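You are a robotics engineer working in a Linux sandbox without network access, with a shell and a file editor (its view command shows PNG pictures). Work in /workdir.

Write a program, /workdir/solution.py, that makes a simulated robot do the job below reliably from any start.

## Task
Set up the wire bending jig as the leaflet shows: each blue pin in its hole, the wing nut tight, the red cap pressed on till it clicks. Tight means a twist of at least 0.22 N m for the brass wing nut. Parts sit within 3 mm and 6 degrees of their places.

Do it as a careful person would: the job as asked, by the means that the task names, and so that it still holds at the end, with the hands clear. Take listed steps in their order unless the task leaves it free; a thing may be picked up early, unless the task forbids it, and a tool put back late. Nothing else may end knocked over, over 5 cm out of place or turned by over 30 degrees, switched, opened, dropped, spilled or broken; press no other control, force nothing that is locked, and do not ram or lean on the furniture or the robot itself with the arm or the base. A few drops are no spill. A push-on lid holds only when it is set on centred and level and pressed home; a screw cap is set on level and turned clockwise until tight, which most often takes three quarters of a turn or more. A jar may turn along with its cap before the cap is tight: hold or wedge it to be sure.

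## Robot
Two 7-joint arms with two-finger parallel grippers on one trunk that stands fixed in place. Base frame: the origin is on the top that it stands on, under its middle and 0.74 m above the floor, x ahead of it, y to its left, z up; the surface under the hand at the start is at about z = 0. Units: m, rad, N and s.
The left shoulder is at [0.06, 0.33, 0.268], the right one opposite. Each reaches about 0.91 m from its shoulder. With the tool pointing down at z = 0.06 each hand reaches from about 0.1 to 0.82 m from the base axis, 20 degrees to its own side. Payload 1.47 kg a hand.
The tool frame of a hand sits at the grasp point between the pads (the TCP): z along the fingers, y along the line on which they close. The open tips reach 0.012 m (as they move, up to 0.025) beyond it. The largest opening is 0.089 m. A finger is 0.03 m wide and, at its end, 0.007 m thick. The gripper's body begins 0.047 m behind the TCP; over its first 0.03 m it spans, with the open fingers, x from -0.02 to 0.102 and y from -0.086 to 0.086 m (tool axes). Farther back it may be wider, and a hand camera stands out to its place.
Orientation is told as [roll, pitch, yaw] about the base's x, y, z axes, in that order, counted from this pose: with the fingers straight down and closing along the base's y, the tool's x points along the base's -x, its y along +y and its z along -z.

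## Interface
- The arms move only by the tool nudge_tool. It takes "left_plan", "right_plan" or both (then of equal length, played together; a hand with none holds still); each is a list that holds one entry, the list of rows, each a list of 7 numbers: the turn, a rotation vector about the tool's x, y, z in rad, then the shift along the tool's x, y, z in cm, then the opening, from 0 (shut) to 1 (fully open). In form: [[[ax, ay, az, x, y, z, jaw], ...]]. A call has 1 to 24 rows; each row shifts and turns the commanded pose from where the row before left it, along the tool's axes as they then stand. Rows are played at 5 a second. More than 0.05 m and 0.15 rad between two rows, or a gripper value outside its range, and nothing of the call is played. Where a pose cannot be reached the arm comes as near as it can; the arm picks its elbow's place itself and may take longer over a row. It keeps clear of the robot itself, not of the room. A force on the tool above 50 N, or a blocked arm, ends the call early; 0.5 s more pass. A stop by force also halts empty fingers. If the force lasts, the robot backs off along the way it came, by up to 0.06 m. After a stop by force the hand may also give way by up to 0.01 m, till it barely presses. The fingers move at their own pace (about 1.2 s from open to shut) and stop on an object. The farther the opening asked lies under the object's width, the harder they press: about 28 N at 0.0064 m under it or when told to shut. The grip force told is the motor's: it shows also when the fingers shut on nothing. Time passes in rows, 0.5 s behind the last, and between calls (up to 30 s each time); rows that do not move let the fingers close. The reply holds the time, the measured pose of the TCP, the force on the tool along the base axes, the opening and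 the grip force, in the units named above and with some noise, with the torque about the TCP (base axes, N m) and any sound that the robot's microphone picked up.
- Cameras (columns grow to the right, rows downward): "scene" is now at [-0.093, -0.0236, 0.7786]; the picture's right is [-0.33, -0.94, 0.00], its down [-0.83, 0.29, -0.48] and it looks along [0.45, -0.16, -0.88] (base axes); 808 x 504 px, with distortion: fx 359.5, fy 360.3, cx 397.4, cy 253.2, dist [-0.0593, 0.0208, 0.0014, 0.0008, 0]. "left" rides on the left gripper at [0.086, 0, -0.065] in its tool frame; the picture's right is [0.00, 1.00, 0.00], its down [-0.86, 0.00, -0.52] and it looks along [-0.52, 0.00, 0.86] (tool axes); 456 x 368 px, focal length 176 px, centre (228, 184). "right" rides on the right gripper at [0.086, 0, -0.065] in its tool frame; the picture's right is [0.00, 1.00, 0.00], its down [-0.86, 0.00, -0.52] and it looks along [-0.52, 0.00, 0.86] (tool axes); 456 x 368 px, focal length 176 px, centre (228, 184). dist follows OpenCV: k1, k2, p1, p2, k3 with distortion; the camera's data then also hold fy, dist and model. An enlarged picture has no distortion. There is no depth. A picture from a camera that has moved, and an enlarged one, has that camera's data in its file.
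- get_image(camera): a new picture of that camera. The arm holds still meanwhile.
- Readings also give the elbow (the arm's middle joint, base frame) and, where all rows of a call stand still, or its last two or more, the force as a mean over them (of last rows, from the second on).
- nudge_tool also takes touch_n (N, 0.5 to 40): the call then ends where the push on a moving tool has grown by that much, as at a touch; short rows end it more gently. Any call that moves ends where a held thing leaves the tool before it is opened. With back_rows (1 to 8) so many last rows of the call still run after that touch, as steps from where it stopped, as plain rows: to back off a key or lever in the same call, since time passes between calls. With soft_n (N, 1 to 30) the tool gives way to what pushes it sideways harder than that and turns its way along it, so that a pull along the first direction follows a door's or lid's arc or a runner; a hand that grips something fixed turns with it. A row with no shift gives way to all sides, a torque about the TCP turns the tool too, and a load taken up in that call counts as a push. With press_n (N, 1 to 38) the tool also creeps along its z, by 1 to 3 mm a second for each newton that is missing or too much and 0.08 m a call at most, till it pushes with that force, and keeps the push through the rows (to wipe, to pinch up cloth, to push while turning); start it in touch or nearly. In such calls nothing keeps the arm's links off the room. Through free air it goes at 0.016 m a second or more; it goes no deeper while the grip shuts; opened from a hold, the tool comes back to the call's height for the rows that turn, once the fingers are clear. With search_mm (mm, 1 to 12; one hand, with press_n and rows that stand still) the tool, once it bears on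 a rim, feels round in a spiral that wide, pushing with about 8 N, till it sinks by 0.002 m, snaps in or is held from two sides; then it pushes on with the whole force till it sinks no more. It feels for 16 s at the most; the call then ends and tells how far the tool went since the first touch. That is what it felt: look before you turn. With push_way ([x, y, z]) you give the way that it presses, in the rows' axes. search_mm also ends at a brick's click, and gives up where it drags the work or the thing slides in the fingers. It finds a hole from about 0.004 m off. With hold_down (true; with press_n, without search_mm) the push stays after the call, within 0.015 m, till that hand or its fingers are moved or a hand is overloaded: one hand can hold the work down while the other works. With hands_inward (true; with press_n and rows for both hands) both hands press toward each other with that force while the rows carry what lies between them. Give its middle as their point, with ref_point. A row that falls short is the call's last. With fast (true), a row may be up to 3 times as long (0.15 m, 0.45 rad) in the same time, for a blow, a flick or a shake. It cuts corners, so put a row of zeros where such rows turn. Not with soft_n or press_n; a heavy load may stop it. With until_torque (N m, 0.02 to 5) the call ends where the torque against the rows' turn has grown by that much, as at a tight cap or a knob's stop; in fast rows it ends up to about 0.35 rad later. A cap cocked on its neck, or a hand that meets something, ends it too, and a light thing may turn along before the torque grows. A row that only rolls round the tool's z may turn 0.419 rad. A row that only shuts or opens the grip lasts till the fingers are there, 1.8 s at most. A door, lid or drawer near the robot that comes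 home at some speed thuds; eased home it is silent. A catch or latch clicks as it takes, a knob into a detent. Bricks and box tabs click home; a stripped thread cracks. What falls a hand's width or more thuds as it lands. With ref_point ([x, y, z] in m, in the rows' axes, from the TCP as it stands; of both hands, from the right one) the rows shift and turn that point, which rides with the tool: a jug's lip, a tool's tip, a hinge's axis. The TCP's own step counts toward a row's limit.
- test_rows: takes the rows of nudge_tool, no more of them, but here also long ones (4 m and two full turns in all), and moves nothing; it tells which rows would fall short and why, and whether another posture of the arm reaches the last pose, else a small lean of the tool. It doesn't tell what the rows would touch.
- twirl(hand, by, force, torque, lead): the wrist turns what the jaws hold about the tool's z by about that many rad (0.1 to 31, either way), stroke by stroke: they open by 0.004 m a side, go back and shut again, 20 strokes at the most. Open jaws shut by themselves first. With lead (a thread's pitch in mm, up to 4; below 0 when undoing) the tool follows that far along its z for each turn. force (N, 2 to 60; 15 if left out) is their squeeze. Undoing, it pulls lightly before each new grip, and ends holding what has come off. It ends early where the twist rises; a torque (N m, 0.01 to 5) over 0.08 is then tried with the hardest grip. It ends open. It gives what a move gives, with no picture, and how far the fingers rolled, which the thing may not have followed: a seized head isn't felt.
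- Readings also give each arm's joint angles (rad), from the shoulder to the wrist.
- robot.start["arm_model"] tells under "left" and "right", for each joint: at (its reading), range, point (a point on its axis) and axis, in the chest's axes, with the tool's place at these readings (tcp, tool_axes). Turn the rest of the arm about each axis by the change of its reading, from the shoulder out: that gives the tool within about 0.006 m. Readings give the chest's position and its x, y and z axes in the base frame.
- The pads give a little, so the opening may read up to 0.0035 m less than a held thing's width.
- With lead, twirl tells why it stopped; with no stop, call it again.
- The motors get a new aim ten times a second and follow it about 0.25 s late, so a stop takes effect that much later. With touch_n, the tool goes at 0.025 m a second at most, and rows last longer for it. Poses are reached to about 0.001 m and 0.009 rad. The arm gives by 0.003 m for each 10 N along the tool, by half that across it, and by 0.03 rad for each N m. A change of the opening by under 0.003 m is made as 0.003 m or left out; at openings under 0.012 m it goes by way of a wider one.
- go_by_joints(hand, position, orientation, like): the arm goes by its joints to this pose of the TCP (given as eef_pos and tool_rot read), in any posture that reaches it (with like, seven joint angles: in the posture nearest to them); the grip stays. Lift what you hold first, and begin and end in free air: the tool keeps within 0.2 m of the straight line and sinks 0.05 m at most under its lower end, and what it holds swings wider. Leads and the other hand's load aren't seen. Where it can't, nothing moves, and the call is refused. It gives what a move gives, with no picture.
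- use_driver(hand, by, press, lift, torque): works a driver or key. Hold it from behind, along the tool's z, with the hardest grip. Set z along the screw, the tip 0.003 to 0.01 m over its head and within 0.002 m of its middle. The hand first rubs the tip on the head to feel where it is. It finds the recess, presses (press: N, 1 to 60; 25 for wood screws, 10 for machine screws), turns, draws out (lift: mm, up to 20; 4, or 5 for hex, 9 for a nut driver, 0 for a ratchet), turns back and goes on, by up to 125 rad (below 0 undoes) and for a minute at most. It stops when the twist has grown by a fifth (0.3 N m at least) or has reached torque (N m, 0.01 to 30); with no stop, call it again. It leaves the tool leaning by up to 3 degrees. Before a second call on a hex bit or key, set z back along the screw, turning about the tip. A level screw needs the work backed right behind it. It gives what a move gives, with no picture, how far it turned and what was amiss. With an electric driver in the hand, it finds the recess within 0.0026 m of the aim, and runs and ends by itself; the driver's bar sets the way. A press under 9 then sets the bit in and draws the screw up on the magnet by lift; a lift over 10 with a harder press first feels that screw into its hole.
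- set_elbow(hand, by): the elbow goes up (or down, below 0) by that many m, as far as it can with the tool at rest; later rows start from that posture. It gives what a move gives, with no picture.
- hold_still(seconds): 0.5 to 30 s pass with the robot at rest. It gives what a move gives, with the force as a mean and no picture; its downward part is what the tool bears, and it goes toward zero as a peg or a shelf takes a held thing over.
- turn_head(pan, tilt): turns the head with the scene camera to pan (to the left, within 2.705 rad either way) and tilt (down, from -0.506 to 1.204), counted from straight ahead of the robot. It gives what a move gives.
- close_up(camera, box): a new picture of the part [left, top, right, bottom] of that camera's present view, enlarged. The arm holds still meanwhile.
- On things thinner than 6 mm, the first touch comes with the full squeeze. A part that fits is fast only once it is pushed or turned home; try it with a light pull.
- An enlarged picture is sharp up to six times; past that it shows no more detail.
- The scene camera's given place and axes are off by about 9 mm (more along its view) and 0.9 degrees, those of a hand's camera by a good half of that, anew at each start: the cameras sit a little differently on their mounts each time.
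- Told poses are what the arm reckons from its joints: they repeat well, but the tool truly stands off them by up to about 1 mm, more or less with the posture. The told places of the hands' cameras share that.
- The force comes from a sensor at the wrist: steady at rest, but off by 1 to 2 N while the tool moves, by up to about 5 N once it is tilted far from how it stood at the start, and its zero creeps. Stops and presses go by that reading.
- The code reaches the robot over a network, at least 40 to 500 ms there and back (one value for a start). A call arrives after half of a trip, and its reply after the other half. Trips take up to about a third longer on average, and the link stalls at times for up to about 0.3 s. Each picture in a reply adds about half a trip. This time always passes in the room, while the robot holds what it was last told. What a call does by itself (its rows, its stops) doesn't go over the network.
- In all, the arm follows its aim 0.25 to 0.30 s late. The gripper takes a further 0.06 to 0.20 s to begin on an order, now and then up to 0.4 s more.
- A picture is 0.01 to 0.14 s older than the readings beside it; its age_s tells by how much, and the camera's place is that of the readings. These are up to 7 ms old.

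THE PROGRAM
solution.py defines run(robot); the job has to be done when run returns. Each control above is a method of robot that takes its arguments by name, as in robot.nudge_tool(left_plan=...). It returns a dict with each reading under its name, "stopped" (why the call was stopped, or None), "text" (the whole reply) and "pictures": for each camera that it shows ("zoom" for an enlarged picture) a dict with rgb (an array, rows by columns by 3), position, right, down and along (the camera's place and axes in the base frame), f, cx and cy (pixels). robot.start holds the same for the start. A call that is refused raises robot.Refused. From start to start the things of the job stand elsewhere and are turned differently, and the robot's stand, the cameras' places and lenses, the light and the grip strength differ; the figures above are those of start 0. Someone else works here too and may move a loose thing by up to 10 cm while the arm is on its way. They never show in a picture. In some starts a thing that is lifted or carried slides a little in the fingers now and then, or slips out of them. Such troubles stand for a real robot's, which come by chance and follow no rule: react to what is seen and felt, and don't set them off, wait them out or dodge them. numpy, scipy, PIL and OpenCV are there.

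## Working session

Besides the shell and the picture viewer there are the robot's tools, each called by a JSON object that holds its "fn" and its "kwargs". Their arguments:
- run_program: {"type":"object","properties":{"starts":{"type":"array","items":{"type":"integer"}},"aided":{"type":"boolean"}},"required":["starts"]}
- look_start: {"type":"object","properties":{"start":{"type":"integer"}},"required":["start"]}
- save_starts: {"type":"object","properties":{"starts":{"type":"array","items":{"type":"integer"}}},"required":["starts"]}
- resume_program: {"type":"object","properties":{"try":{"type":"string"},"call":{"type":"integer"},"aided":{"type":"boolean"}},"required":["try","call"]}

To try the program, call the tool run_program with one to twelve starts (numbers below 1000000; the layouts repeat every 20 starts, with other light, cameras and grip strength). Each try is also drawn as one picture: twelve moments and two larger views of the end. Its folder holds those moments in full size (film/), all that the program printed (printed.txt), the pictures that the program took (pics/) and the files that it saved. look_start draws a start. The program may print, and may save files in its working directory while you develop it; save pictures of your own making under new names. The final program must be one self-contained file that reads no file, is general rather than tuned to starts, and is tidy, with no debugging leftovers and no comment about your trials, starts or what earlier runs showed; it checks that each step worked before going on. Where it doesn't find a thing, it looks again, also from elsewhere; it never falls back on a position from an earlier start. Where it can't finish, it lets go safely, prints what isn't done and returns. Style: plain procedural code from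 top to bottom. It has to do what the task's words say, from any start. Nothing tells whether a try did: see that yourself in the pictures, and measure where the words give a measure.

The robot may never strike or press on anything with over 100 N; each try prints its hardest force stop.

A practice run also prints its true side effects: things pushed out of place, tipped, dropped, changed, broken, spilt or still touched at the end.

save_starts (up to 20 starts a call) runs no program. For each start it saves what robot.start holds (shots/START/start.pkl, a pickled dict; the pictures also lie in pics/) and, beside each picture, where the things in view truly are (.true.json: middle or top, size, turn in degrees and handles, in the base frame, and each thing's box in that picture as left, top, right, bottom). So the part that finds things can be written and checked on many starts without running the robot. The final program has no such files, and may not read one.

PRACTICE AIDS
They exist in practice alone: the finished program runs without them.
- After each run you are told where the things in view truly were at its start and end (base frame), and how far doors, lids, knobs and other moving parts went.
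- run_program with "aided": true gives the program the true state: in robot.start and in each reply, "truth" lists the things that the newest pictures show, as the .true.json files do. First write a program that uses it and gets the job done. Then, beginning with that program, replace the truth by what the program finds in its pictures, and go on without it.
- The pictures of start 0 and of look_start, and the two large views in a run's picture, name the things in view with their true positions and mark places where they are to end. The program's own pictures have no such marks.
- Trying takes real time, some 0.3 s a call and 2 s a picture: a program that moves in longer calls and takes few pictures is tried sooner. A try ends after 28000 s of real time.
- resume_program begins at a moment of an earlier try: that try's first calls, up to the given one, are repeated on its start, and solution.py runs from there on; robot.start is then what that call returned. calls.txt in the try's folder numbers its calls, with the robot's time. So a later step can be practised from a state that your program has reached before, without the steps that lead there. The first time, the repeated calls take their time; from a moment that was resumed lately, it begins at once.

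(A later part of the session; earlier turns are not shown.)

View /workdir/runs/037_start162/film.png

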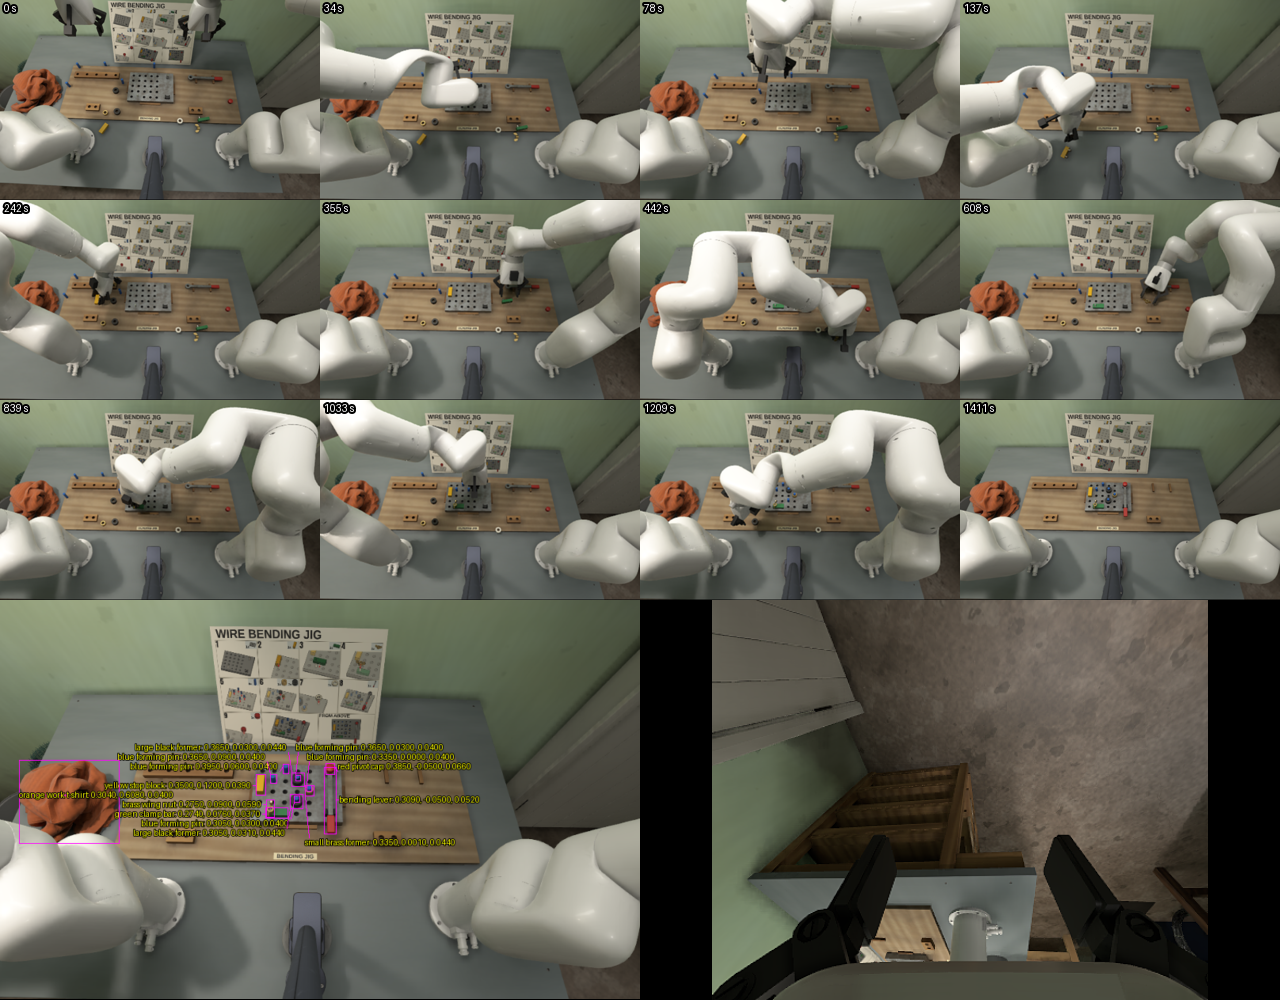

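```bash
cd /workdir && sed -n 900,1330p solution.py
```

```text
    return HANDS[1 - HANDS.index(hand)]


def reach_costs(job, hand, tools, room, openings=ANY_OPENING):
    """How awkward each tool pose is for the hand, there and a little above (infinite if out of reach), and its angles."""
    ways, passing = ways_up(job, tools, openings)
    costs = 3 * (length(ways) - 1)
    for lift in (0.07, 0.0):
        angles, reached = solve(job[hand], shifted(tools, lift * ways))
        spare = np.minimum(arm_room(job, hand, angles, room, openings), passing)
        costs += np.where(reached & (spare > 0.008), 2 * ramp(spare, 0.05, 0.008) + 2 * ramp(spare, 0.013, 0.008), np.inf)
    costs += 1.5 * ramp(np.abs(angles[:, 5]), 0.35, 0.1) + ramp(np.abs(angles[:, 6]), 2.4, 3.0) + 0.3 * np.abs(angles[:, 4])
    costs += 2 * ramp(angles[:, 3], 2.98, 3.05)
    costs += 1.5 * ramp(length(tools[:, :2, 3] - job[hand]["points"][0, :2]), 0.45, 0.85)
    for who, tool in job["refused"]:
        alike = (apart(tools, tool) < 0.1) & (length(turn_of(tools[:, :3, :3] @ tool[:3, :3].T)) < 0.5)
        costs += 4 * alike * (who == hand)
    return costs, angles


# ---------------------------------------------------------------- moving

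def note(job, reply):
    job["now"] = reply
    job["snapped"] |= "snap" in str(reply.get("heard"))
    return reply


def tool_of(job, hand):
    now = job["now"]
    return pose(now[hand + "_eef_pos"], Rotation.from_euler("xyz", now[hand + "_tool_rot"]).as_matrix() @ DOWNWARD)


def joints_of(job, hand):
    return np.array(job["now"][hand + "_joint angles"])


def opening_of(job, hand):
    return job["now"][hand + "_opening"]


def play(job, hand, rows, **options):
    """Play rows of a turn (rad) and a shift (m) in the tool's axes with the opening last asked; returns the reply."""
    plan = [[*map(float, row[:3]), *map(float, 100 * np.array(row[3:])), float(job[hand]["jaw"] / WIDEST)] for row in rows]
    return note(job, job["robot"].nudge_tool(**{hand + "_plan": [plan]}, **options))


def slide(job, hand, goal, pace=0.03, **options):
    """Move the tool straight to goal by pace (m) a row; tells whether it got there."""
    arm = job[hand]
    spin, way = turn_of(arm["aim"][:3, :3].T @ goal[:3, :3]), goal[:3, 3] - arm["aim"][:3, 3]
    count = int(np.clip(np.ceil(max(length(way) / pace, length(spin) / 0.12)), 1, 24))
    rows = [[*spin / count, *way / count @ arm["aim"][:3, :3] @ turn(spin * k / count)] for k in range(count)]
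    stopped = play(job, hand, rows, **options)["stopped"]
    there = not stopped and apart(tool_of(job, hand), goal) < 3 * MM
    arm["aim"] = goal if there else tool_of(job, hand)
    return there


def rise(job, hand, by, pace=0.03, **options):
    """Lift the tool, edging outward where the robot holds it off an arm's foot; tells whether it got that high."""
    goal = shifted(job[hand]["aim"], by * ways_up(job, job[hand]["aim"][None], [opening_of(job, hand)])[0][0])
    outward = 4 * MM * unit(from_foot(job, goal[:3, 3]))
    for _ in range(4):
        if slide(job, hand, goal, pace, **options):
            return True
        if job["now"]["stopped"] or not slide(job, hand, shifted(job[hand]["aim"], outward), touch_n=8):
            return False
        goal = shifted(goal, outward)
    return False


def set_jaw(job, hand, opening):
    """Open or shut the fingers and wait for them."""
    if opening != job[hand]["jaw"]:
        job[hand]["jaw"] = min(opening, WIDEST)
        play(job, hand, np.zeros((3, 6)))


def swing(job, hand, goal, angles, splits=2):
    """Go by the joints to goal, in halves if the whole is refused; tells whether the tool got there."""
    orientation = Rotation.from_matrix(goal[:3, :3] @ DOWNWARD).as_euler("xyz")
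    try:
        reply = note(job, job["robot"].go_by_joints(hand=hand, position=goal[:3, 3].tolist(),
                                                    orientation=orientation.tolist(), like=angles.tolist()))
    except job["robot"].Refused:
        middle = (joints_of(job, hand) + angles) / 2
        halves = (chain(job[hand], middle[None])[0][0], middle), (goal, angles)
        return splits > 0 and all(swing(job, hand, *half, splits - 1) for half in halves)
    miss = np.inf if reply["stopped"] else apart(tool_of(job, hand), goal)
    job[hand]["aim"] = goal if miss < 3 * MM else tool_of(job, hand)
    return miss < 8 * MM


def swing_is_clear(job, hand, start, end, room):
    """Whether the joints can go straight from start to end with gripper, load and arm clear of everything."""
    arm = job[hand]
    path = np.linspace(start, end, int(np.abs(end - start).max() / 0.03) + 3)
    opening = round(opening_of(job, hand), 3)
    points = gripper_points(opening)[0]
    if arm["held"] is not None:
        points = np.vstack([points, apply(arm["hold"], PARTS[arm["held"]["kind"]]["skin"])])
    if headroom(room["near"][..., -1], chain(arm, path)[0], points).min() < 0.014:
        return False
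    spare = arm_room(job, hand, path, room, [opening])
    return spare.min() > min(0.005, spare[0] - MM)


def legs(arm, start, end):
    """A straight move of the joints, cut into pieces in which the tool strays little from a line."""
    places = chain(arm, np.linspace(start, end, 21))[0][:, :3, 3]
    stray = gaps(places, places[:1], places[-1:] + 1e-6, 0.0).max() / 0.13
    sink = (min(places[0, 2], places[-1, 2]) - places[:, 2].min()) / 0.03
    angles = np.linspace(start, end, int(np.sqrt(max(stray, sink))) + 2)[1:]
    return list(zip(chain(arm, angles)[0], angles))


def route(job, hand, goal, angles, room):
    """The lowest clear way to goal: a pose straight above the tool, then poses to go to by the joints with their angles."""
    arm, here, joints = job[hand], job[hand]["aim"], joints_of(job, hand)
    levels = np.arange(0.0, 0.36, 0.025)
    starts, ends = (shifted(tool, np.maximum(levels - tool[2, 3], 0)[:, None] * UP) for tool in (here, goal))
    (first, first_fine), (last, last_fine) = solve(arm, starts, joints, 0.01), solve(arm, ends, angles)
    first_fine |= apart(starts, here) == 0
    for k in np.flatnonzero(first_fine & last_fine):
        if swing_is_clear(job, hand, first[k], last[k], room):
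            return starts[k], legs(arm, first[k], last[k])[:-1] + [(ends[k], last[k])]
    for posture in ([-0.2, 0.0, 2.1, 0.0, 1.1], [-0.4, 0.0, 1.9, 0.0, 1.55]):
        for share in (0.5, 0.2, 0.8):
            middle = np.r_[(joints[0] + joints[2]) * (1 - share) + (angles[0] + angles[2]) * share, posture, (joints[6] + angles[6]) / 2]
            up = next((k for k in np.flatnonzero(first_fine) if swing_is_clear(job, hand, first[k], middle, room)), None)
            down = next((k for k in np.flatnonzero(last_fine) if swing_is_clear(job, hand, middle, last[k], room)), None)
            if up is not None and down is not None:
                return starts[up], legs(arm, first[up], middle) + legs(arm, middle, last[down])[:-1] + [(ends[down], last[down])]
    return None, []


def travel(job, hand, goal, angles, room):
    """Take the tool through free air to goal, the other arm parked first; tells whether it got there."""
    if goal is not job[hand]["park"]:
        park(job, other_hand(hand))
    job[hand]["parked"] = False
    above, stages = route(job, hand, goal, angles, room)
    if above is None and job[hand]["aim"][2, 3] < 0.2:
        rise(job, hand, 0.06)
        above, stages = route(job, hand, goal, angles, room)
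    there = (above is not None
             and (apart(above, job[hand]["aim"]) < MM or slide(job, hand, above))
             and all(swing(job, hand, *stage) for stage in stages)
             and (apart(goal, job[hand]["aim"]) < MM or slide(job, hand, goal, 0.02)))
    if not there:
        job["refused"].append((hand, goal))
    return there


def park(job, hand):
    """Swing an arm out to its own side, clear of the work and of the scene camera's view."""
    arm = job[hand]
    if not arm["parked"] and not travel(job, hand, arm["park"], PARKING, room_of(job)):
        rise(job, hand, max(0.3 - arm["aim"][2, 3], 0.02))
        if not swing(job, hand, arm["park"], PARKING):
            raise RuntimeError(f"the {hand} arm cannot get out of the way")
    arm["parked"] = True


def new_job(robot):
    job = dict(robot=robot, now=robot.start, refused=[], mirages=[], snapped=False, stale=True, ground=np.zeros(MAP_CELLS, np.float32),
               parts=[dict(kind=kind, frame=None, done=None, rest=np.inf, fails=0) for _, kind, _ in STEPS])
    for corners in UNSEEN:
        stamp(job["ground"], corners)
    for name in HANDS + ("scene",):
        picture = robot.start["pictures"][name]
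        lens = dict(f=picture["f"], centre=np.array([picture["cx"], picture["cy"]]), size=np.array(picture["rgb"].shape[1::-1]))
        job[name] = dict(lens=lens, mount=np.eye(4), balance=np.zeros(2))
    for hand in HANDS:
        arm = arm_of(robot.start, hand)
        job[hand].update(arm, park=chain(arm, PARKING[None])[0][0], parked=False, aim=tool_of(job, hand), jaw=WIDEST, held=None)
    return job


# ---------------------------------------------------------------- taking pictures

def enlarge(job, name, told, target, half):
    """An enlarged picture of half (m) to each side of target, from a camera that is told to be at that pose."""
    whole = dict(job[name]["lens"], camera=told @ job[name]["mount"])
    reach = np.clip(half * whole["f"] / length(target - told[:3, 3]) / whole["size"][0], 1 / 12, 1 / 2) * whole["size"]
    middle = np.clip(project(whole, target), reach, whole["size"] - reach)
    reply = job["robot"].close_up(camera=name, box=[int(round(v)) for v in (*(middle - reach), *(middle + reach))])
    return make_view(reply["pictures"]["zoom"], job[name], told)


def finger_blockers(tool, opening):
    return [faces(apply(tool, solid)) for solid in finger_solids(opening)[:4]]


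def hand_view(job, hand, target, half, heights=None):
    note(job, job["robot"].hold_still(seconds=0.5))
    tool = tool_of(job, hand)
    return dict(enlarge(job, hand, tool @ LENS, target, half), blockers=finger_blockers(tool, opening_of(job, hand)), heights=heights)


def scene_view(job, target, half, heights=None):
    return dict(enlarge(job, "scene", job["scene"]["told"], target, half), heights=heights)


def looking_at(target, axes, distance):
    """The tool poses with these axes from which the hand's camera looks straight at target."""
    return pose(target - axes @ (LENS[:3, 3] + distance * LENS[:3, 2]), axes)


# ---------------------------------------------------------------- the plate, the cameras' mounts and the surroundings

def read_plate(view, rough):
    """The plate's pose by this picture alone, the holes that show and their pixels."""
    plate = spot_plate(view, rough[:3, 3], (0.16, 0.18), turn_of(rough[:3, :3])[2] + np.radians([-2, 0, 2]))[1]
    for reach, least in ((7 * MM, 10), (5 * MM, 10), (2.5 * MM, 21)):
        numbers, pixels = find_holes(view, plate, HOLES, reach)
        if len(numbers) < least:
            return None
        plate = fit_holes(view, plate, HOLES[numbers], pixels)
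    return plate, HOLES[numbers], pixels


def set_balance(camera, view, plate):
    """The plate is grey: its colour in the picture gives the camera's colour cast."""
    camera["balance"] = camera["balance"] + np.median(sample(view["tones"], project(view, apply(plate, BLANKS))[None])[0, :, 1:], 0)


def find_plate(job):
    """The plate's rough pose from the scene camera, looked for with the head turned several ways."""
    for pan in (0.0, 0.3, -0.3):
        note(job, job["robot"].turn_head(pan=pan, tilt=1.07))
        picture = job["robot"].get_image(camera="scene")["pictures"]["scene"]
        axes = Rotation.from_matrix(np.array([picture["right"], picture["down"], picture["along"]]).T).as_matrix()
        job["scene"]["told"] = pose(picture["position"], axes)
        middle = about("z", pan) @ np.array([0.37, 0.0, PLATE_TOP])
        view = scene_view(job, middle, 0.4)
        score, plate = spot_plate(view, middle, (0.25, 0.36), np.radians(np.arange(-20, 21, 2)))
        if score > 0.6:
            return plate
    raise RuntimeError("the plate is nowhere to be seen")


def map_of(job, fixtures, extras):
    heights = np.zeros(MAP_CELLS, np.float32)
    feet = [solid + job[hand]["points"][0] * [1, 1, 0] for hand in HANDS for solid in FOOT]
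    for corners in [apply(job["plate"], solid) for solid in fixtures] + feet + extras:
        stamp(heights, corners)
    return heights


def find_leaflet(job):
    """The room that the leaflet and its prop take up, by the bright outline of the sheet."""
    view = scene_view(job, apply(job["plate"], [0.25, 0, 0.1]), 0.4)
    places = grid(np.arange(0.12, 0.24, 3 * MM), np.arange(-0.22, 0.22, 4 * MM), np.radians(np.arange(-6, 7, 2)))
    frames = job["plate"] @ pose(places * [1, 1, 0] + (3 * MM - PLATE_TOP) * UP, about("z", places[:, 2]) @ about("y", 0.515))
    outlines = [np.vstack([grid([0], np.arange(-180, 181, 40), [-out, 302 + out]), grid([0], [-210 - out, 210 + out], np.arange(20, 300, 40))])
                for out in (-2, 2)]
    inside, outside = (sample(view["tones"][..., 0], project(view, apply(frames, outline * MM))) for outline in outlines)
    rough = frames[(inside - outside).clip(0, 0.3).mean(1).argmax()]
    sheet = refine(LEAFLET, rough, [view], (4, 3, 2, 2), hold=(rough, [0.01, 0.005, 0.03, 0.01, 0.01, MM]))
    corners = apply(sheet, LEAFLET["corners"])
    return np.vstack([corners, corners * [1, 1, 0] + [0.06, 0, 0]])


def add_cloth(job):
    """Put the shirt beside the board on the map, as a heap that rises steeply from its orange outline."""
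    middle = apply(job["plate"], [-0.03, 0.63, -0.033])
    view = scene_view(job, middle, 0.35)
    orange, points = top_view(view, paint_map(view, "orange"), middle, (0.24, 0.195))
    outline = cv2.morphologyEx(cv2.morphologyEx((orange > 0.5).astype(np.uint8), cv2.MORPH_OPEN, disc(4)), cv2.MORPH_CLOSE, disc(12))
    heap = np.minimum(1.5 * 2 * MM * cv2.distanceTransform(outline, cv2.DIST_L2, 5), 0.13).repeat(2, 0).repeat(2, 1)
    low = ((points[0, 0, :2] - MAP_CORNER) / MM).astype(int)
    patch = job["ground"][low[0]:low[0] + heap.shape[0], low[1]:low[1] + heap.shape[1]]
    np.maximum(patch, heap[:patch.shape[0], :patch.shape[1]], out=patch)


def calibrate_hand(job, hand):
    """Look at the plate from several sides and solve for the camera's mount and the plate's pose, which is returned."""
    arm, room, sights = job[hand], room_of(job), []
    middle = apply(job["plate"], hole(2, 2))
    outward = np.arctan2(*(arm["points"][0] - middle)[1::-1])
    for yaw, pitch, aside in ((-2.0, 0, 0), (-1.0, 0.6, 0), (0, 0, 0.06), (0, 0, -0.06), (1.0, 0.6, 0), (2.0, 0, 0),
                              (1, 0, 0), (-1, 0, 0), (0, -0.25, 0)):
        axes = facing(outward + yaw, pitch)
        tool = looking_at(middle + aside * axes[:, 1], axes, 0.22)
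        costs, angles = reach_costs(job, hand, tool[None], room)
        if len(sights) < 6 and np.isfinite(costs[0]) and travel(job, hand, tool, angles[0], room):
            view = hand_view(job, hand, middle, 0.15)
            reading = read_plate(view, job["plate"])
            if reading is not None:
                sights.append((view, *reading))
    if len(sights) < 4:
        raise RuntimeError(f"the {hand} camera cannot make out the plate")

    def poses(x):
        return pose(x[3:6], turn(x[:3])), job["plate"] @ pose((x[6], x[7], 0), about("z", x[8]))

    def misses(x):
        mount, plate = poses(x)
        return np.concatenate([(project(dict(view, camera=view["told"] @ mount), apply(plate, holes)) - pixels).ravel()
                               for view, _, holes, pixels in sights] + [x[:3] * 150])

    arm["mount"], plate = poses(least_squares(misses, np.zeros(9), loss="soft_l1", x_scale=0.01).x)
    set_balance(arm, *sights[0][:2])
    return plate


def calibrate_scene(job):
    """Correct the scene camera's mount by the plate, whose pose the hands have measured."""
    view = scene_view(job, job["plate"][:3, 3], 0.2)
    reading = read_plate(view, job["plate"])
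    if reading is None:
        raise RuntimeError("the scene camera cannot make out the plate")

    def misses(x):
        seen = project(dict(view, camera=view["told"] @ pose(x[3:], turn(x[:3]))), apply(job["plate"], reading[1]))
        return np.r_[(seen - reading[2]).ravel() / 0.15, x[:3] / 0.02, x[3:] / 0.01]

    x = least_squares(misses, np.zeros(6), loss="soft_l1", x_scale=0.01).x
    job["scene"]["mount"] = pose(x[3:], turn(x[:3]))
    set_balance(job["scene"], view, reading[0])


def get_bearings(job):
    """Measure the plate and the cameras, and map all that stays where it is."""
    for hand in HANDS:
        park(job, hand)
    job["plate"] = find_plate(job)
    unknown = [box((-200, 150), (-480, 480), (-36, 30)), box((-200, 200), (430, 800), (-36, 100)),
               np.vstack([box((130, 360), (-350, 350), (-36, -35)), box((270, 360), (-350, 350), (-36, 245))])]
    job["ground"] = map_of(job, FIXTURES, [apply(job["plate"], solid) for solid in unknown])
    left, right = (calibrate_hand(job, hand) for hand in HANDS)
    job["plate"] = job["sighted"] = pose((left + right)[:3, 3] / 2, turn(turn_of(left[:3, :3]) / 2 + turn_of(right[:3, :3]) / 2))
    park(job, HANDS[-1])
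    calibrate_scene(job)
    job["leaflet"] = find_leaflet(job)
    job["ground"] = map_of(job, FIXTURES, [job["leaflet"]])
    job["floor"] = cv2.erode(map_of(job, FIXTURES[:2], [job["leaflet"]]), disc(2))
    add_cloth(job)


# ---------------------------------------------------------------- finding the parts

SURE, DOUBTFUL = 0.75, 0.4


def next_seed(job, kind, views, tried):
    """The plainest spot of a part's paint that nothing known accounts for and that is not near one tried, with its view."""
    paint, known = PARTS[kind]["paint"], solids_of(job)
    if paint in ("white", "black"):
        known += [job["leaflet"]] + [apply(job["plate"], solid) for solid in (SHADED if paint == "black" else [LABEL])]
    best = (0.02, None, None)
    for view in views:
        unknown = paint_map(view, paint) * (1 - cv2.dilate(silhouette(view, known), disc(2)))
        spots, points = top_view(view, unknown, job["plate"][:3, 3] * [1, 1, 0] + [-0.04, 0, 0.022], (0.34, 0.72))
        score = cv2.GaussianBlur(spots, (0, 0), 4) - cv2.GaussianBlur(spots, (0, 0), 9)
        peaks = (score == cv2.dilate(score, disc(5))) & (score > 0.02) & (height_at(job["ground"], points) < 0.07)
        for point, value in zip(points[peaks], score[peaks]):
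            value *= ramp(np.abs(project(view, point) / view["tones"].shape[1::-1] - 0.5).max(), 0.52, 0.4)
            if value > best[0] and all(length(point - other) > 0.012 for other in tried):
                best = (value, point, view)
    return best[1:]


def vacant(job, frame):
    return all(part["frame"] is None or apart(part["frame"], frame) > 0.011 for part in job["parts"])


def adopt(job, kind, frame):
    """Note a find as a missing part of its kind, unless it lies within something known."""
    if (vacant(job, frame) and frame[2, 3] > height_at(job["ground"], frame[:3, 3])
            and all(what != kind or apart(mirage, frame) > 0.015 for what, mirage in job["mirages"])):
        for part in missing(job, kind)[:1]:
            part["frame"] = frame


def missing(job, kind):
    return [part for part in job["parts"] if part["kind"] == kind and part["frame"] is None]


def spot_parts(job, views, least, lost=()):
    """Give a rough pose to each part that has none and shows in one of the views, the plainest finds first.
    A part just lost from sight may only be hidden: its last pose ranks above any doubtful find."""
    finds = [(SURE, kind, frame) for kind, frame in lost]
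    for kind, model in PARTS.items():
        tried = []
        while missing(job, kind) and len(tried) < 10:
            point, view = next_seed(job, kind, views, tried)
            if point is None:
                break
            tried.append(point)
            frame, fit = locate(model, [view], point, 0.012, job["floor"])
            if fit > SURE:
                adopt(job, kind, frame)
            elif fit > least:
                finds.append((fit, kind, frame))
    for _, kind, frame in sorted(finds, key=lambda find: -find[0]):
        adopt(job, kind, frame)


def loose_parts(job):
    return [part for part in job["parts"] if part["frame"] is not None and not part["done"]]


def spares_of(job, kind):
    return [part for part in loose_parts(job) if part["kind"] == kind]


def survey(job, least):
    """Look the bench over from the head for the parts that are missing or no longer show at their places."""
    for hand in HANDS:
        park(job, hand)
    views = [scene_view(job, apply(job["plate"], [x, y, -0.03]), 0.25, job["ground"]) for x in (-0.13, 0.1) for y in (0.4, 0, -0.38)]
    lost = []
    for part in loose_parts(job):
        model = PARTS[part["kind"]]
        view = min(views, key=lambda view: length(project(view, part["frame"][:3, 3]) - np.array(view["tones"].shape[1::-1]) / 2))
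        if likeness(model, refine(model, part["frame"], [view], (3, 2, 1), hold=(part["frame"], [0.1] * 3 + [3 * MM] * 3)), [view], 0.6) < DOUBTFUL:
            lost.append((part["kind"], part["frame"]))
            part["frame"] = None
    spot_parts(job, views, least, lost)
    job["stale"] = False


def viewpoints(job, target, distance, room, heights, points):
    """Ways to look at target, each a cost, a hand, a tool pose and joint angles; hidden points make one dearer.
    Beside an arm's foot the camera may have to keep its distance and aim past the target."""
    axes = np.concatenate([facing(np.radians(np.arange(0, 360, 30)), pitch) for pitch in (-0.2, 0.1, 0.5)])
    outward = from_foot(job, target)
    asides = np.repeat([0.0, 0.05, 0.1] if length(outward) < 0.2 else [0.0], len(axes))
```

```bash
cd /workdir && sed -n 1330,1760p solution.py
```

```text
    asides = np.repeat([0.0, 0.05, 0.1] if length(outward) < 0.2 else [0.0], len(axes))
    tools, ways = shifted(np.resize(looking_at(target, axes, distance), (len(asides), 4, 4)), asides[:, None] * unit(outward)), []
    hidden = np.array([1 - unblocked(dict(camera=tool @ LENS, blockers=finger_blockers(tool, WIDEST), heights=heights), points).mean()
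                       for tool in tools])
    clear = headroom(room["near"][..., -1], tools, gripper_points(WIDEST)[0]) > 0.02
    for hand in HANDS:
        costs, angles = reach_costs(job, hand, tools, room)
        costs += 6 * hidden + 12 * asides + 0.7 * job[hand]["parked"]
        ways += [(costs[k], hand, tools[k], angles[k]) for k in np.flatnonzero(np.isfinite(costs) & clear)]
    return ways


def sweep(job, kind):
    """Search the bench with the hands' cameras, the places hidden from the head first, until a part of that kind shows."""
    spots = [(-0.2, 0.33), (-0.2, -0.33), (0.15, 0.33), (0.15, 0), (0, 0), (-0.02, 0.3), (-0.02, -0.3), (-0.2, 0), (0.15, -0.33),
             (-0.1, 0.55), (0.1, 0.55), (-0.1, -0.55), (0.1, -0.55), (-0.34, 0.15), (-0.34, -0.15)]
    for x, y in spots:
        room, target = room_of(job), apply(job["plate"], [x, y, -0.02])
        ways = viewpoints(job, target, 0.3, room, job["ground"], target + grid([-0.08, 0.08], [-0.08, 0.08], [0.01]))
        for _, hand, tool, angles in sorted(ways, key=lambda way: way[0] - 3 * (way[2] @ LENS)[2, 2] ** 2)[:3]:
            if travel(job, hand, tool, angles, room):
                set_jaw(job, hand, WIDEST)
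                spot_parts(job, [hand_view(job, hand, target, 0.2, job["ground"])], SURE - 0.15)
                break
        if any(inspect(job, part) for part in spares_of(job, kind)):
            return


def close_views(job, part, count=2):
    """Pictures of a part from a hand's camera, from directions well apart."""
    model, target = PARTS[part["kind"]], part["frame"][:3, 3]
    room, heights, views = room_of(job), heights_of(job, part), []
    points = apply(part["frame"], model["skin"])
    points = points[points[:, 2] >= np.median(points[:, 2])] + 3 * MM * UP
    half = max(0.075, 1.3 * model["radius"])
    ways = viewpoints(job, target, 0.19 if half < 0.1 else 0.26, room, heights, points)

    def price(way):
        sight = target - (way[2] @ LENS)[:3, 3]
        alike = sum(ramp(angle_between(sight, target - view["camera"][:3, 3]), 1.1, 0.3) for view in views)
        return way[0] + 5 * alike + 0.7 * job[way[1]]["parked"] + 0.1 * np.abs(way[3] - joints_of(job, way[1])).max()

    for _ in range(min(count + 4, len(ways))):
        _, hand, tool, angles = ways.pop(min(range(len(ways)), key=lambda k: price(ways[k])))
        if len(views) < count and travel(job, hand, tool, angles, room):
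            set_jaw(job, hand, WIDEST)
            views.append(hand_view(job, hand, target, half, heights))
    return views


def on_plate(job, frame):
    return (np.abs(apply(inverse(job["plate"]), frame[:3, 3])[:2]) < FIXTURES[0].max(0)[:2]).all()


def sight_plate(job, views):
    """Note the plate's pose as a hand's camera sees it, if enough holes show; the plate has some play in its cleats."""
    def moved(x):
        return job["plate"] @ pose(x[:3], about("z", x[3]))

    def misses(x, sights):
        return np.concatenate([(project(view, apply(moved(x), HOLES[numbers])) - pixels).ravel() for view, numbers, pixels in sights]
                              + [x * [200, 200, 200, 40]])

    x = np.zeros(4)
    for reach in (5 * MM, 3 * MM):
        sights = [(view, *find_holes(view, moved(x), HOLES, reach)) for view in views]
        if sum(len(numbers) for _, numbers, _ in sights) > 4:
            x = least_squares(misses, x, loss="soft_l1", f_scale=0.3, x_scale=MM, args=(sights,)).x
    job["sighted"] = moved(x)


def follow_plate(job):
    """If the plate was last seen well off its mapped pose, move it there with all that is fitted to it."""
    shift = shifted(job["sighted"], (PLATE_TOP - job["sighted"][2, 3]) * UP) @ inverse(job["plate"])
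    holes = apply(job["plate"], HOLES)
    if length(apply(shift, holes) - holes).max() > 1.3 * MM:
        job["plate"] = shift @ job["plate"]
        for part in job["parts"]:
            part["frame"] = shift @ part["frame"] if part["done"] else part["frame"]


def measure(job, part, views, around=()):
    """Correct a part's pose by close views, failing that searching at the offsets around it; tells whether it shows."""
    model, heights = PARTS[part["kind"]], heights_of(job, part)
    views = [dict(view, heights=heights) for view in views]
    for offset in (np.zeros(3), *around):
        frame, fit = locate(model, views, part["frame"][:3, 3] + offset, 0.016, job["floor"])
        if fit > SURE and vacant(job, frame) if offset.any() else fit > 0.5:
            part["frame"] = squared_up(model, frame)
            gap = headroom(job["floor"], part["frame"], model["corners"])
            part["frame"][2, 3] -= gap * (abs(gap) < 1.5 * MM)
            return True
    return False


def inspect(job, part):
    """Measure a part and its neighbours from close by; tells whether it is there."""
    views = close_views(job, part)
    if len(views) < 2:
        return False
    for other in loose_parts(job):
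        if other is not part and apart(other["frame"], part["frame"]) < 0.06:
            measure(job, other, views)
    if on_plate(job, part["frame"]):
        sight_plate(job, views)
    if not measure(job, part, views, circle(26, 0, count=6)):
        job["mirages"].append((part["kind"], part["frame"]))
        part["frame"], job["stale"] = None, True
    return part["frame"] is not None


# ---------------------------------------------------------------- choosing how to move a part

STEEPEST = np.radians(66)


def holds_of(grip, symmetry):
    """The ways to apply a grip: tool poses in the part's frame, their costs, and the tool's attitudes with each one's number."""
    if "holds" not in grip:
        middle = grip["patch"].mean(0)
        side = unit(np.cross(grip["axis"], UP if abs(grip["axis"][2]) < 0.5 else np.eye(3)[1]))
        level = np.array([side, grip["axis"], np.cross(side, grip["axis"])]).T
        spun = symmetry in ("round", "ends") and grip["axis"][2] == 0
        pitches = [0.0] if symmetry in ("round", "ends") and not spun else np.radians(np.arange(0, 360, 7.5))
        attitudes = np.concatenate([level @ about("z", flip) @ about("y", np.array(pitches)) for flip in (0, np.pi)[:2 - spun]])
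        offsets = grid(np.arange(-24, 25, 4), [0], np.arange(-12, 15, 1.5)) * MM - fingertip(grip["width"]) * UP
        numbers = np.repeat(np.arange(len(attitudes)), len(offsets))
        tools = pose(middle, attitudes[numbers]) @ pose(np.tile(offsets, (len(attitudes), 1)))
        local = (grip["patch"] - tools[:, None, :3, 3]) @ tools[:, :3, :3]
        inset = np.minimum(15 * MM - np.abs(local[..., 0]), fingertip(grip["width"]) - local[..., 2])
        share = ramp(inset, 0, MM) / np.maximum(ramp(inset, 0, MM).sum(1, keepdims=True), 1e-9)
        centre = share @ (grip["patch"] - middle)
        extent = np.sqrt(np.maximum(share @ length(grip["patch"] - middle) ** 2 - length(centre) ** 2, 0))
        costs = (grip["cost"] + 2 * ramp(extent, 4.5 * MM, MM) + 1.5 * ramp(inset.max(1), 7 * MM, 2 * MM)
                 + 30 * length(centre) + 40 * np.abs(np.tile(offsets[:, 0], len(attitudes))))
        keep = (extent > MM) & (inset.max(1) > 2.5 * MM) & ((inset.min(1) > 0) | (not grip["whole"]))
        grip["holds"] = dict(tools=tools[keep], costs=costs[keep], attitudes=pose(middle, attitudes), numbers=numbers[keep])
    return grip["holds"]


def equals(model, frame, flips=False):
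    """The poses in which a part looks the same as at frame, those end over end only if asked."""
    count = {"round": 24, "ends": 24, "half": 2}.get(model["symmetry"], 1)
    frames = frame @ pose(axes=about("z", np.arange(count) * 2 * np.pi / count))
    return np.concatenate([frames, frames @ pose(axes=about("x", np.pi))]) if flips and model["symmetry"] == "ends" else frames


def nearest_equal(model, frame, near):
    """Of the poses in which a part looks as at frame, the one that is turned least from near."""
    if model["symmetry"] in ("round", "ends"):
        axis = frame[:3, 2] * (-1 if model["symmetry"] == "ends" and frame[:3, 2] @ near[:3, 2] < 0 else 1)
        return pose(frame[:3, 3], turn(unit(np.cross(near[:3, 2], axis)) * angle_between(near[:3, 2], axis)) @ near[:3, :3])
    return min(equals(model, frame), key=lambda other: length(turn_of(other[:3, :3] @ near[:3, :3].T)))


def squared_up(model, frame):
    """A part that all but stands on an end is taken to do so; any other round part is spun so that its y axis is level."""
    axes = frame[:3, :3]
    if model["symmetry"] == "ends" and axes[2, 2] < 0:
        axes = axes @ about("x", np.pi)
    if abs(axes[2, 2]) > np.cos(0.04):
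        axes = turn(np.cross(axes[:, 2], UP * np.sign(axes[2, 2]))) @ axes
    elif model["symmetry"] in ("round", "ends"):
        level = unit(np.cross(UP, axes[:, 2]))
        axes = np.array([np.cross(level, axes[:, 2]), level, axes[:, 2]]).T
    return pose(frame[:3, 3], axes)


def tilt_costs(grip, tools):
    """Leaning costs; the fingers come straight down, so the line they close on has to be nearly level."""
    lean, roll = angle_between(tools[..., :3, 2], -UP), np.abs(tools[..., 2, 1])
    level = roll < (grip["opening"] - grip["width"] - 4 * MM) / (32 * MM)
    return np.where((lean < STEEPEST) & level, 0.3 * lean + 0.8 * lean ** 2 + 3 * roll, np.inf)


def drop_costs(frames):
    return 400 * (frames[:, 2, 3] - frames[:, 2, 3].min())


def clearance_costs(room, tools, points, needs):
    placed = apply(tools, points)
    spare = (placed[..., 2:] - height_at(room["near"], placed) - needs[:, None]).min(1)
    return np.where(spare[:, 0] > 0, 0.6 * ramp(spare[:, 0], 2 * MM, 0) + (spare[:, 1:] < 0) @ [1.0, 0.4], np.inf)


def rough_costs(job, hand, grip, holds, ends, room, limit):
    """For either end of a move, each hold and each pose of the part there: a cost that is mostly under the exact one."""
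    points, needs = gripper_points(*grip["openings"])
    few = np.union1d(ConvexHull(points).vertices[::3], np.flatnonzero(points[:, 2] > points[:, 2].max() - 0.1 * MM)[::4])
    attitudes = [frames @ holds["attitudes"][:, None] @ pose(-0.022 * UP) for frames in ends]
    costs = [tilt_costs(grip, tools) + drop_costs(frames) for tools, frames in zip(attitudes, ends)]
    for end in (0, 1):
        fine = costs[end] + costs[1 - end].min(1, keepdims=True) + holds["costs"].min() < limit
        costs[end][~fine] = np.inf
        if fine.any():
            costs[end][fine] += reach_costs(job, hand, attitudes[end][fine], room, grip["openings"])[0]
    costs = [cost[holds["numbers"]] for cost in costs]
    for end in (0, 1):
        fine = costs[end] + (costs[1 - end].min(1) + holds["costs"])[:, None] < limit
        costs[end][~fine] = np.inf
        for rows, columns in zip(*(np.array_split(index, fine.sum() // 10000 + 1) for index in np.nonzero(fine))):
            costs[end][rows, columns] += clearance_costs(room, ends[end][columns] @ holds["tools"][rows], points[few], needs[few])
    return costs


def best_hold(job, hand, grip, holds, ends, room, limit):
    """The cheapest hold, if under limit, that suits one of the part's poses at either end of a move.
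    Rough costs are replaced by exact ones for as long as they promise better."""
    costs = rough_costs(job, hand, grip, holds, ends, room, limit)
    exact, best = [np.zeros(cost.shape, bool) for cost in costs], None
    for _ in range(50):
        totals = holds["costs"] + costs[0].min(1) + costs[1].min(1)
        rows = np.argsort(totals)[:50]
        rows = rows[totals[rows] < limit]
        if not len(rows):
            break
        choices = [cost[rows].argmin(1) for cost in costs]
        for frames, cost, known, columns in zip(ends, costs, exact, choices):
            fresh = rows[~known[rows, columns]], columns[~known[rows, columns]]
            if len(fresh[0]):
                tools = frames[fresh[1]] @ holds["tools"][fresh[0]]
                cost[fresh] = (tilt_costs(grip, tools) + drop_costs(frames)[fresh[1]] + reach_costs(job, hand, tools, room, grip["openings"])[0]
                               + clearance_costs(room, tools, *gripper_points(*grip["openings"])))
                known[fresh] = True
        sums = holds["costs"][rows] + costs[0][rows, choices[0]] + costs[1][rows, choices[1]]
        k = sums.argmin()
        if sums[k] < limit:
            best = dict(cost=sums[k], hand=hand, grip=grip, tool=holds["tools"][rows[k]],
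                        source=ends[0][choices[0][k]], target=ends[1][choices[1][k]])
            limit = sums[k] - 0.2
    return best


def best_move(job, part, targets, room, limit, for_screwing=False):
    """The cheapest way, if under limit, to take a part to one of targets; for screwing it must be held along its axis."""
    model, best = PARTS[part["kind"]], None
    ends = equals(model, part["frame"]), targets
    for hand in sorted(HANDS, key=lambda hand: length(job[hand]["points"][0] - part["frame"][:3, 3])):
        for grip in model["grips"][:1 if for_screwing else None]:
            holds = holds_of(grip, model["symmetry"])
            if for_screwing:
                centred = (holds["tools"][:, 2, 2] < -0.9999) & (length(holds["tools"][:, :2, 3]) < 0.1 * MM)
                holds = dict(holds, costs=np.where(centred, holds["costs"], np.inf))
            best = best_hold(job, hand, grip, holds, ends, room, best["cost"] - 0.2 if best else limit) or best
    return best


def free_spots(job, part):
    """A clear spot of the board on either side of the plate."""
    clear = np.abs(heights_of(job, part) - BOARD_TOP) < MM
    spots = []
    for side in (1, -1):
        places = apply(job["plate"], grid(np.arange(-130, 21, 10), side * np.arange(150, 380, 10), [-22]) * MM)
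        space = height_at(cv2.distanceTransform(clear.astype(np.uint8), cv2.DIST_L2, 5), places) * MM
        spots.append(places[np.argmax(np.minimum(space, 0.06) - 0.1 * length(places - apply(job["plate"], [0, side * 0.19, 0])))])
    return spots


def reachable_from_top(job, frames, room):
    """For poses of a part on its side, whether a hand can lean over toward its top to take it and stand it up."""
    yaws = np.arctan2(frames[:, 1, 2], frames[:, 0, 2])
    leanings = [pose(frames[:, :3, 3], axes) @ pose(-0.022 * UP) for axes in (facing(yaws, 1.05), facing(yaws + np.pi, -0.52))]
    points, needs = gripper_points(0.03)
    behind = points[:, 2] < -0.02
    return np.min([reach_costs(job, hand, tools, room)[0] + clearance_costs(room, tools, points[behind], needs[behind])
                   for hand in HANDS for tools in leanings], axis=0) < 3


def lying_at(model, spots, attitude, yaws):
    corners = model["corners"] @ attitude.T
    lying = pose(-np.r_[(corners.min(0) + corners.max(0))[:2] / 2, corners[:, 2].min()], attitude)
    return np.array([pose(spot, about("z", yaw)) @ lying for spot in spots for yaw in yaws])


def resting_poses(job, part, rest, room):
    """The poses in that attitude at which a part can be let go, on a free spot of the board or a trifle over it.
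    A squat round part will also right itself if it is stood on its rim a little tipped."""
    model, spots, yaws = PARTS[part["kind"]], free_spots(job, part), np.radians(np.arange(0, 360, 30))
    if rest is CRADLED:
        return equals(model, job["plate"] @ CRADLED)
    spun = model["symmetry"] in ("round", "ends") and rest is UPRIGHT
    frames = lying_at(model, spots, rest, [0.0] if spun else yaws)
    if spun and part["kind"] != "pin":
        frames = np.concatenate([frames, lying_at(model, spots, about("y", 0.5), yaws)])
    elif abs(rest[2, 2]) < 0.1:
        handy = reachable_from_top(job, frames, room)
        frames = frames[handy] if handy.any() else frames
    frames = np.concatenate([equals(model, frame, True) for frame in frames])
    frames = frames[headroom(room["bare"], frames, model["skin"]) > -MM]
    return frames if spun or model["symmetry"] == "ends" else np.concatenate([frames, shifted(frames, 4 * MM * UP)])


def pinches(model, frame):
    """Tool poses all round a part as it lies in which the pads, closing on a level line, touch it opposite each other
    and not with their very rims; also the part's width at each, and each one's cost."""
    points = apply(frame, np.vstack([skin(solid, 2 * MM) for solid in model["solids"]]))
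    offsets, found = grid(np.arange(-24, 25, 2), [0], np.arange(-12, 15, 1.5)) * MM - fingertip(0.02) * UP, []
    for yaw, pitch in np.radians(grid(np.arange(0, 180, 10), np.arange(-60, 61, 15))):
        attitude = pose(points.mean(0), facing(yaw, pitch))
        x, y, z = apply(inverse(attitude), points).T
        inset = np.minimum(15 * MM - np.abs(x - offsets[:, :1]), fingertip(0.02) - z + offsets[:, 2:])
        ends, centres, spreads, flaws = [], [], [], 0
        for side in (y, -y):
            end = np.where(inset > 1.2 * MM, side, -1).max(1)
            touching = (inset > 1.2 * MM) & (side > end[:, None] - 0.6 * MM)
            means = touching @ np.c_[x, z, x * x + z * z] / np.maximum(touching.sum(1, keepdims=True), 1)
            ends.append(end)
            centres.append(means[:, :2])
            spreads.append(np.sqrt(np.maximum(means[:, 2] - length(means[:, :2]) ** 2, 0)))
            flaws = flaws + np.where(np.where(inset > -1.2 * MM, side, -1).max(1) > end + MM, np.inf, 0)
            flaws = flaws + 0.6 * ramp(spreads[-1], 3 * MM, 0) + ramp((touching * inset).max(1), 6 * MM, MM)
        widths = ends[0] + ends[1]
        skews = (length(centres[0] - centres[1]) - spreads[0] - spreads[1]).clip(0) / widths.clip(MM)
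        costs = flaws + 8 * skews + 40 * length(centres[0] + centres[1]) + 0.8 * pitch ** 2
        keep = np.isfinite(costs) & (skews < 0.35) & (widths > 6 * MM) & (widths < 70 * MM)
        tools = attitude @ pose((offsets + np.outer(ends[0] - ends[1], [0, 0.5, 0]))[keep])
        found += [(tools @ pose(axes=about("z", flip)), widths[keep], costs[keep]) for flip in (0, np.pi)]
    return (np.concatenate(column) for column in zip(*found))


def makeshift_move(job, part, room):
    """The best way to take a part that lies too awkwardly for its own grips, only to set it down elsewhere; or None."""
    tools, widths, costs = pinches(PARTS[part["kind"]], part["frame"])
    sizes, best = np.ceil(widths / (4 * MM)) * 4, None
    for size in np.unique(sizes):
        pinch, index = grip((0, 1, 0), size, 0), np.flatnonzero(sizes == size)
        points, needs = gripper_points(pinch["width"] - 4 * MM, pinch["opening"])
        tips = points[:, 2] > points[:, 2].max() - MM
        index = index[np.isfinite(clearance_costs(room, tools[index], points[tips], needs[tips]))]
        index = index[foot_room(job, tools[index], pinch["openings"]) > 0.008]
        index = index[np.argsort(costs[index])[:1500]]
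        cramped = clearance_costs(room, tools[index], points, needs)
        for hand in HANDS if len(index) else ():
            totals = costs[index] + cramped + reach_costs(job, hand, tools[index], room, pinch["openings"])[0]
            if totals.min() < (best["cost"] if best else np.inf):
                best = dict(cost=totals.min(), hand=hand, grip=pinch, source=part["frame"],
                            tool=inverse(part["frame"]) @ tools[index[totals.argmin()]])
    return best


def plan_move(job, part, seat=None):
    """The best next move of a part: to its seat on the plate if one is given, or else to where it is easier to take."""
    model, room = PARTS[part["kind"]], room_of(job, part)
    rests = [resting_poses(job, part, rest, room) for rest in model["rests"]]
    for limit in (1.2, 2.5, 4, 6, 9, 14, 25):
        if limit == 25 and part["rest"] == np.inf:
            move = makeshift_move(job, part, room)
            if move:
                return dict(move, rest=len(rests), cost=move["cost"] + 7)
        move = seat is not None and best_move(job, part, equals(model, seat, True), room, limit, part["kind"] == "nut")
        if move:
            return dict(move, rest=None)
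        for rank, frames in enumerate(rests):
            spare = limit - 2.5 - 4 * rank
            move = rank < part["rest"] and spare > 0 and len(frames) and best_move(job, part, frames, room, spare)
            if move:
                return dict(move, rest=rank)
    return None


def pushers(model, frame, way):
    """Tool poses in which the shut fingertips stand just behind a part that is to go that way, and how far off its middle each would touch it."""
    middle, side = middle_of(model, frame), np.cross(UP, way)
    behind = middle + way * (((apply(frame, model["corners"]) - middle) @ way).min() - 21 * MM)
    tips = behind + grid(np.arange(-16, 17, 1), np.arange(-8, 17, 1)) * MM @ np.array([side, UP])
    tools, misses = [], []
    for spin, lean in grid(np.arange(4), np.radians(np.arange(-54, 55, 9))):
        axes = turn(lean * way) @ facing(np.arctan2(way[1], way[0]) + spin * np.pi / 2)
        beside, beyond = np.abs((behind - tips) @ np.cross(way, axes[:, 2])), (behind - tips) @ axes[:, 2]
        tools.append(pose(tips - fingertip(0.0) * axes[:, 2], axes))
        misses.append(np.hypot((beside - (12 if spin % 2 else 4) * MM).clip(0), (beyond + 3 * MM).clip(0)) + 0.1 * beside)
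    return np.concatenate(tools), np.concatenate(misses)


def plan_push(job, part):
    """The best way to push a part away from an arm's foot, where the fingers can't get round it; or None."""
    model, frame, room, best = PARTS[part["kind"]], part["frame"], room_of(job, part), None
    heights, points = heights_of(job), gripper_points(0.0)[0]
    tips, floor = points[points[:, 2] > fingertip(0.0) - 0.025], min(headroom(room["bare"], frame, model["skin"]), 0) - 3 * MM
    for way in about("z", np.arange(8) * np.pi / 4) @ job["plate"][:3, 0]:
        steps = np.arange(0, 0.13, 0.01)[:, None] * way
        free = np.minimum.accumulate(headroom(room["bare"], shifted(frame, steps), model["skin"]) > floor)
        rooms = length(from_foot(job, frame[:3, 3] + steps[free])).clip(max=0.15)
        if rooms.max() < rooms[0] + 0.015:
            continue
        steps = steps[:rooms.argmax() + 2]
        tools, misses = pushers(model, frame, way)
        for step in steps:
            fine = (misses < 13 * MM) & (foot_room(job, shifted(tools, step), [0.0]) > 0.008)
            fine[fine] = headroom(room["bare"], shifted(tools[fine], step), tips) > MM
            tools, misses = tools[fine], misses[fine]
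        tools, misses = tools[np.argsort(misses)[:500]], np.sort(misses)[:500]
        spare = np.min([headroom(heights, tools, points)] + [headroom(room["bare"], shifted(tools, step), points) for step in steps], axis=0)
        costs = np.where(spare > MM, 700 * misses + ramp(spare, 4 * MM, MM) + 60 * (0.15 - rooms.max()), np.inf)
        for hand in HANDS if len(tools) else ():
            totals = costs + sum(reach_costs(job, hand, shifted(tools, step), room, [0.0])[0] for step in steps[[0, -1]]) / 2
            if totals.min() < (best["cost"] if best else np.inf):
                best = dict(cost=totals.min(), hand=hand, tool=tools[totals.argmin()], step=steps[-1])
    return best


# ---------------------------------------------------------------- picking up and setting down

def holding(job, hand):
    """Whether the part is still between the fingers; if not, it is given up for lost."""
    arm = job[hand]
    if arm["held"] is not None and opening_of(job, hand) < 3 * MM:
        print(f"The {hand} hand has lost the {arm['held']['kind']}.")
        arm["held"]["rest"], arm["held"], job["stale"] = np.inf, None, True
    return arm["held"] is not None


def let_go(job, hand):
    """Open the fingers a little and lift them clear."""
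    arm = job[hand]
    if holding(job, hand):
        arm["held"]["frame"], arm["held"] = tool_of(job, hand) @ arm["hold"], None
    set_jaw(job, hand, arm["release"])
    rise(job, hand, 0.05, 0.01)


def middle_of(model, frame):
    return apply(frame, (model["corners"].min(0) + model["corners"].max(0)) / 2)


def pick(job, part, move):
    """Take a part as planned after a last look at it; tells whether the hand has it."""
    hand, model, source = move["hand"], PARTS[part["kind"]], move["source"]
    arm, way = job[hand], ways_up(job, (source @ move["tool"])[None], move["grip"]["openings"])[0][0]
    hover = shifted(source @ move["tool"], 0.055 * way)
    set_jaw(job, hand, WIDEST if foot_room(job, hover[None], [WIDEST])[0] > 0.012 else move["grip"]["opening"])
```

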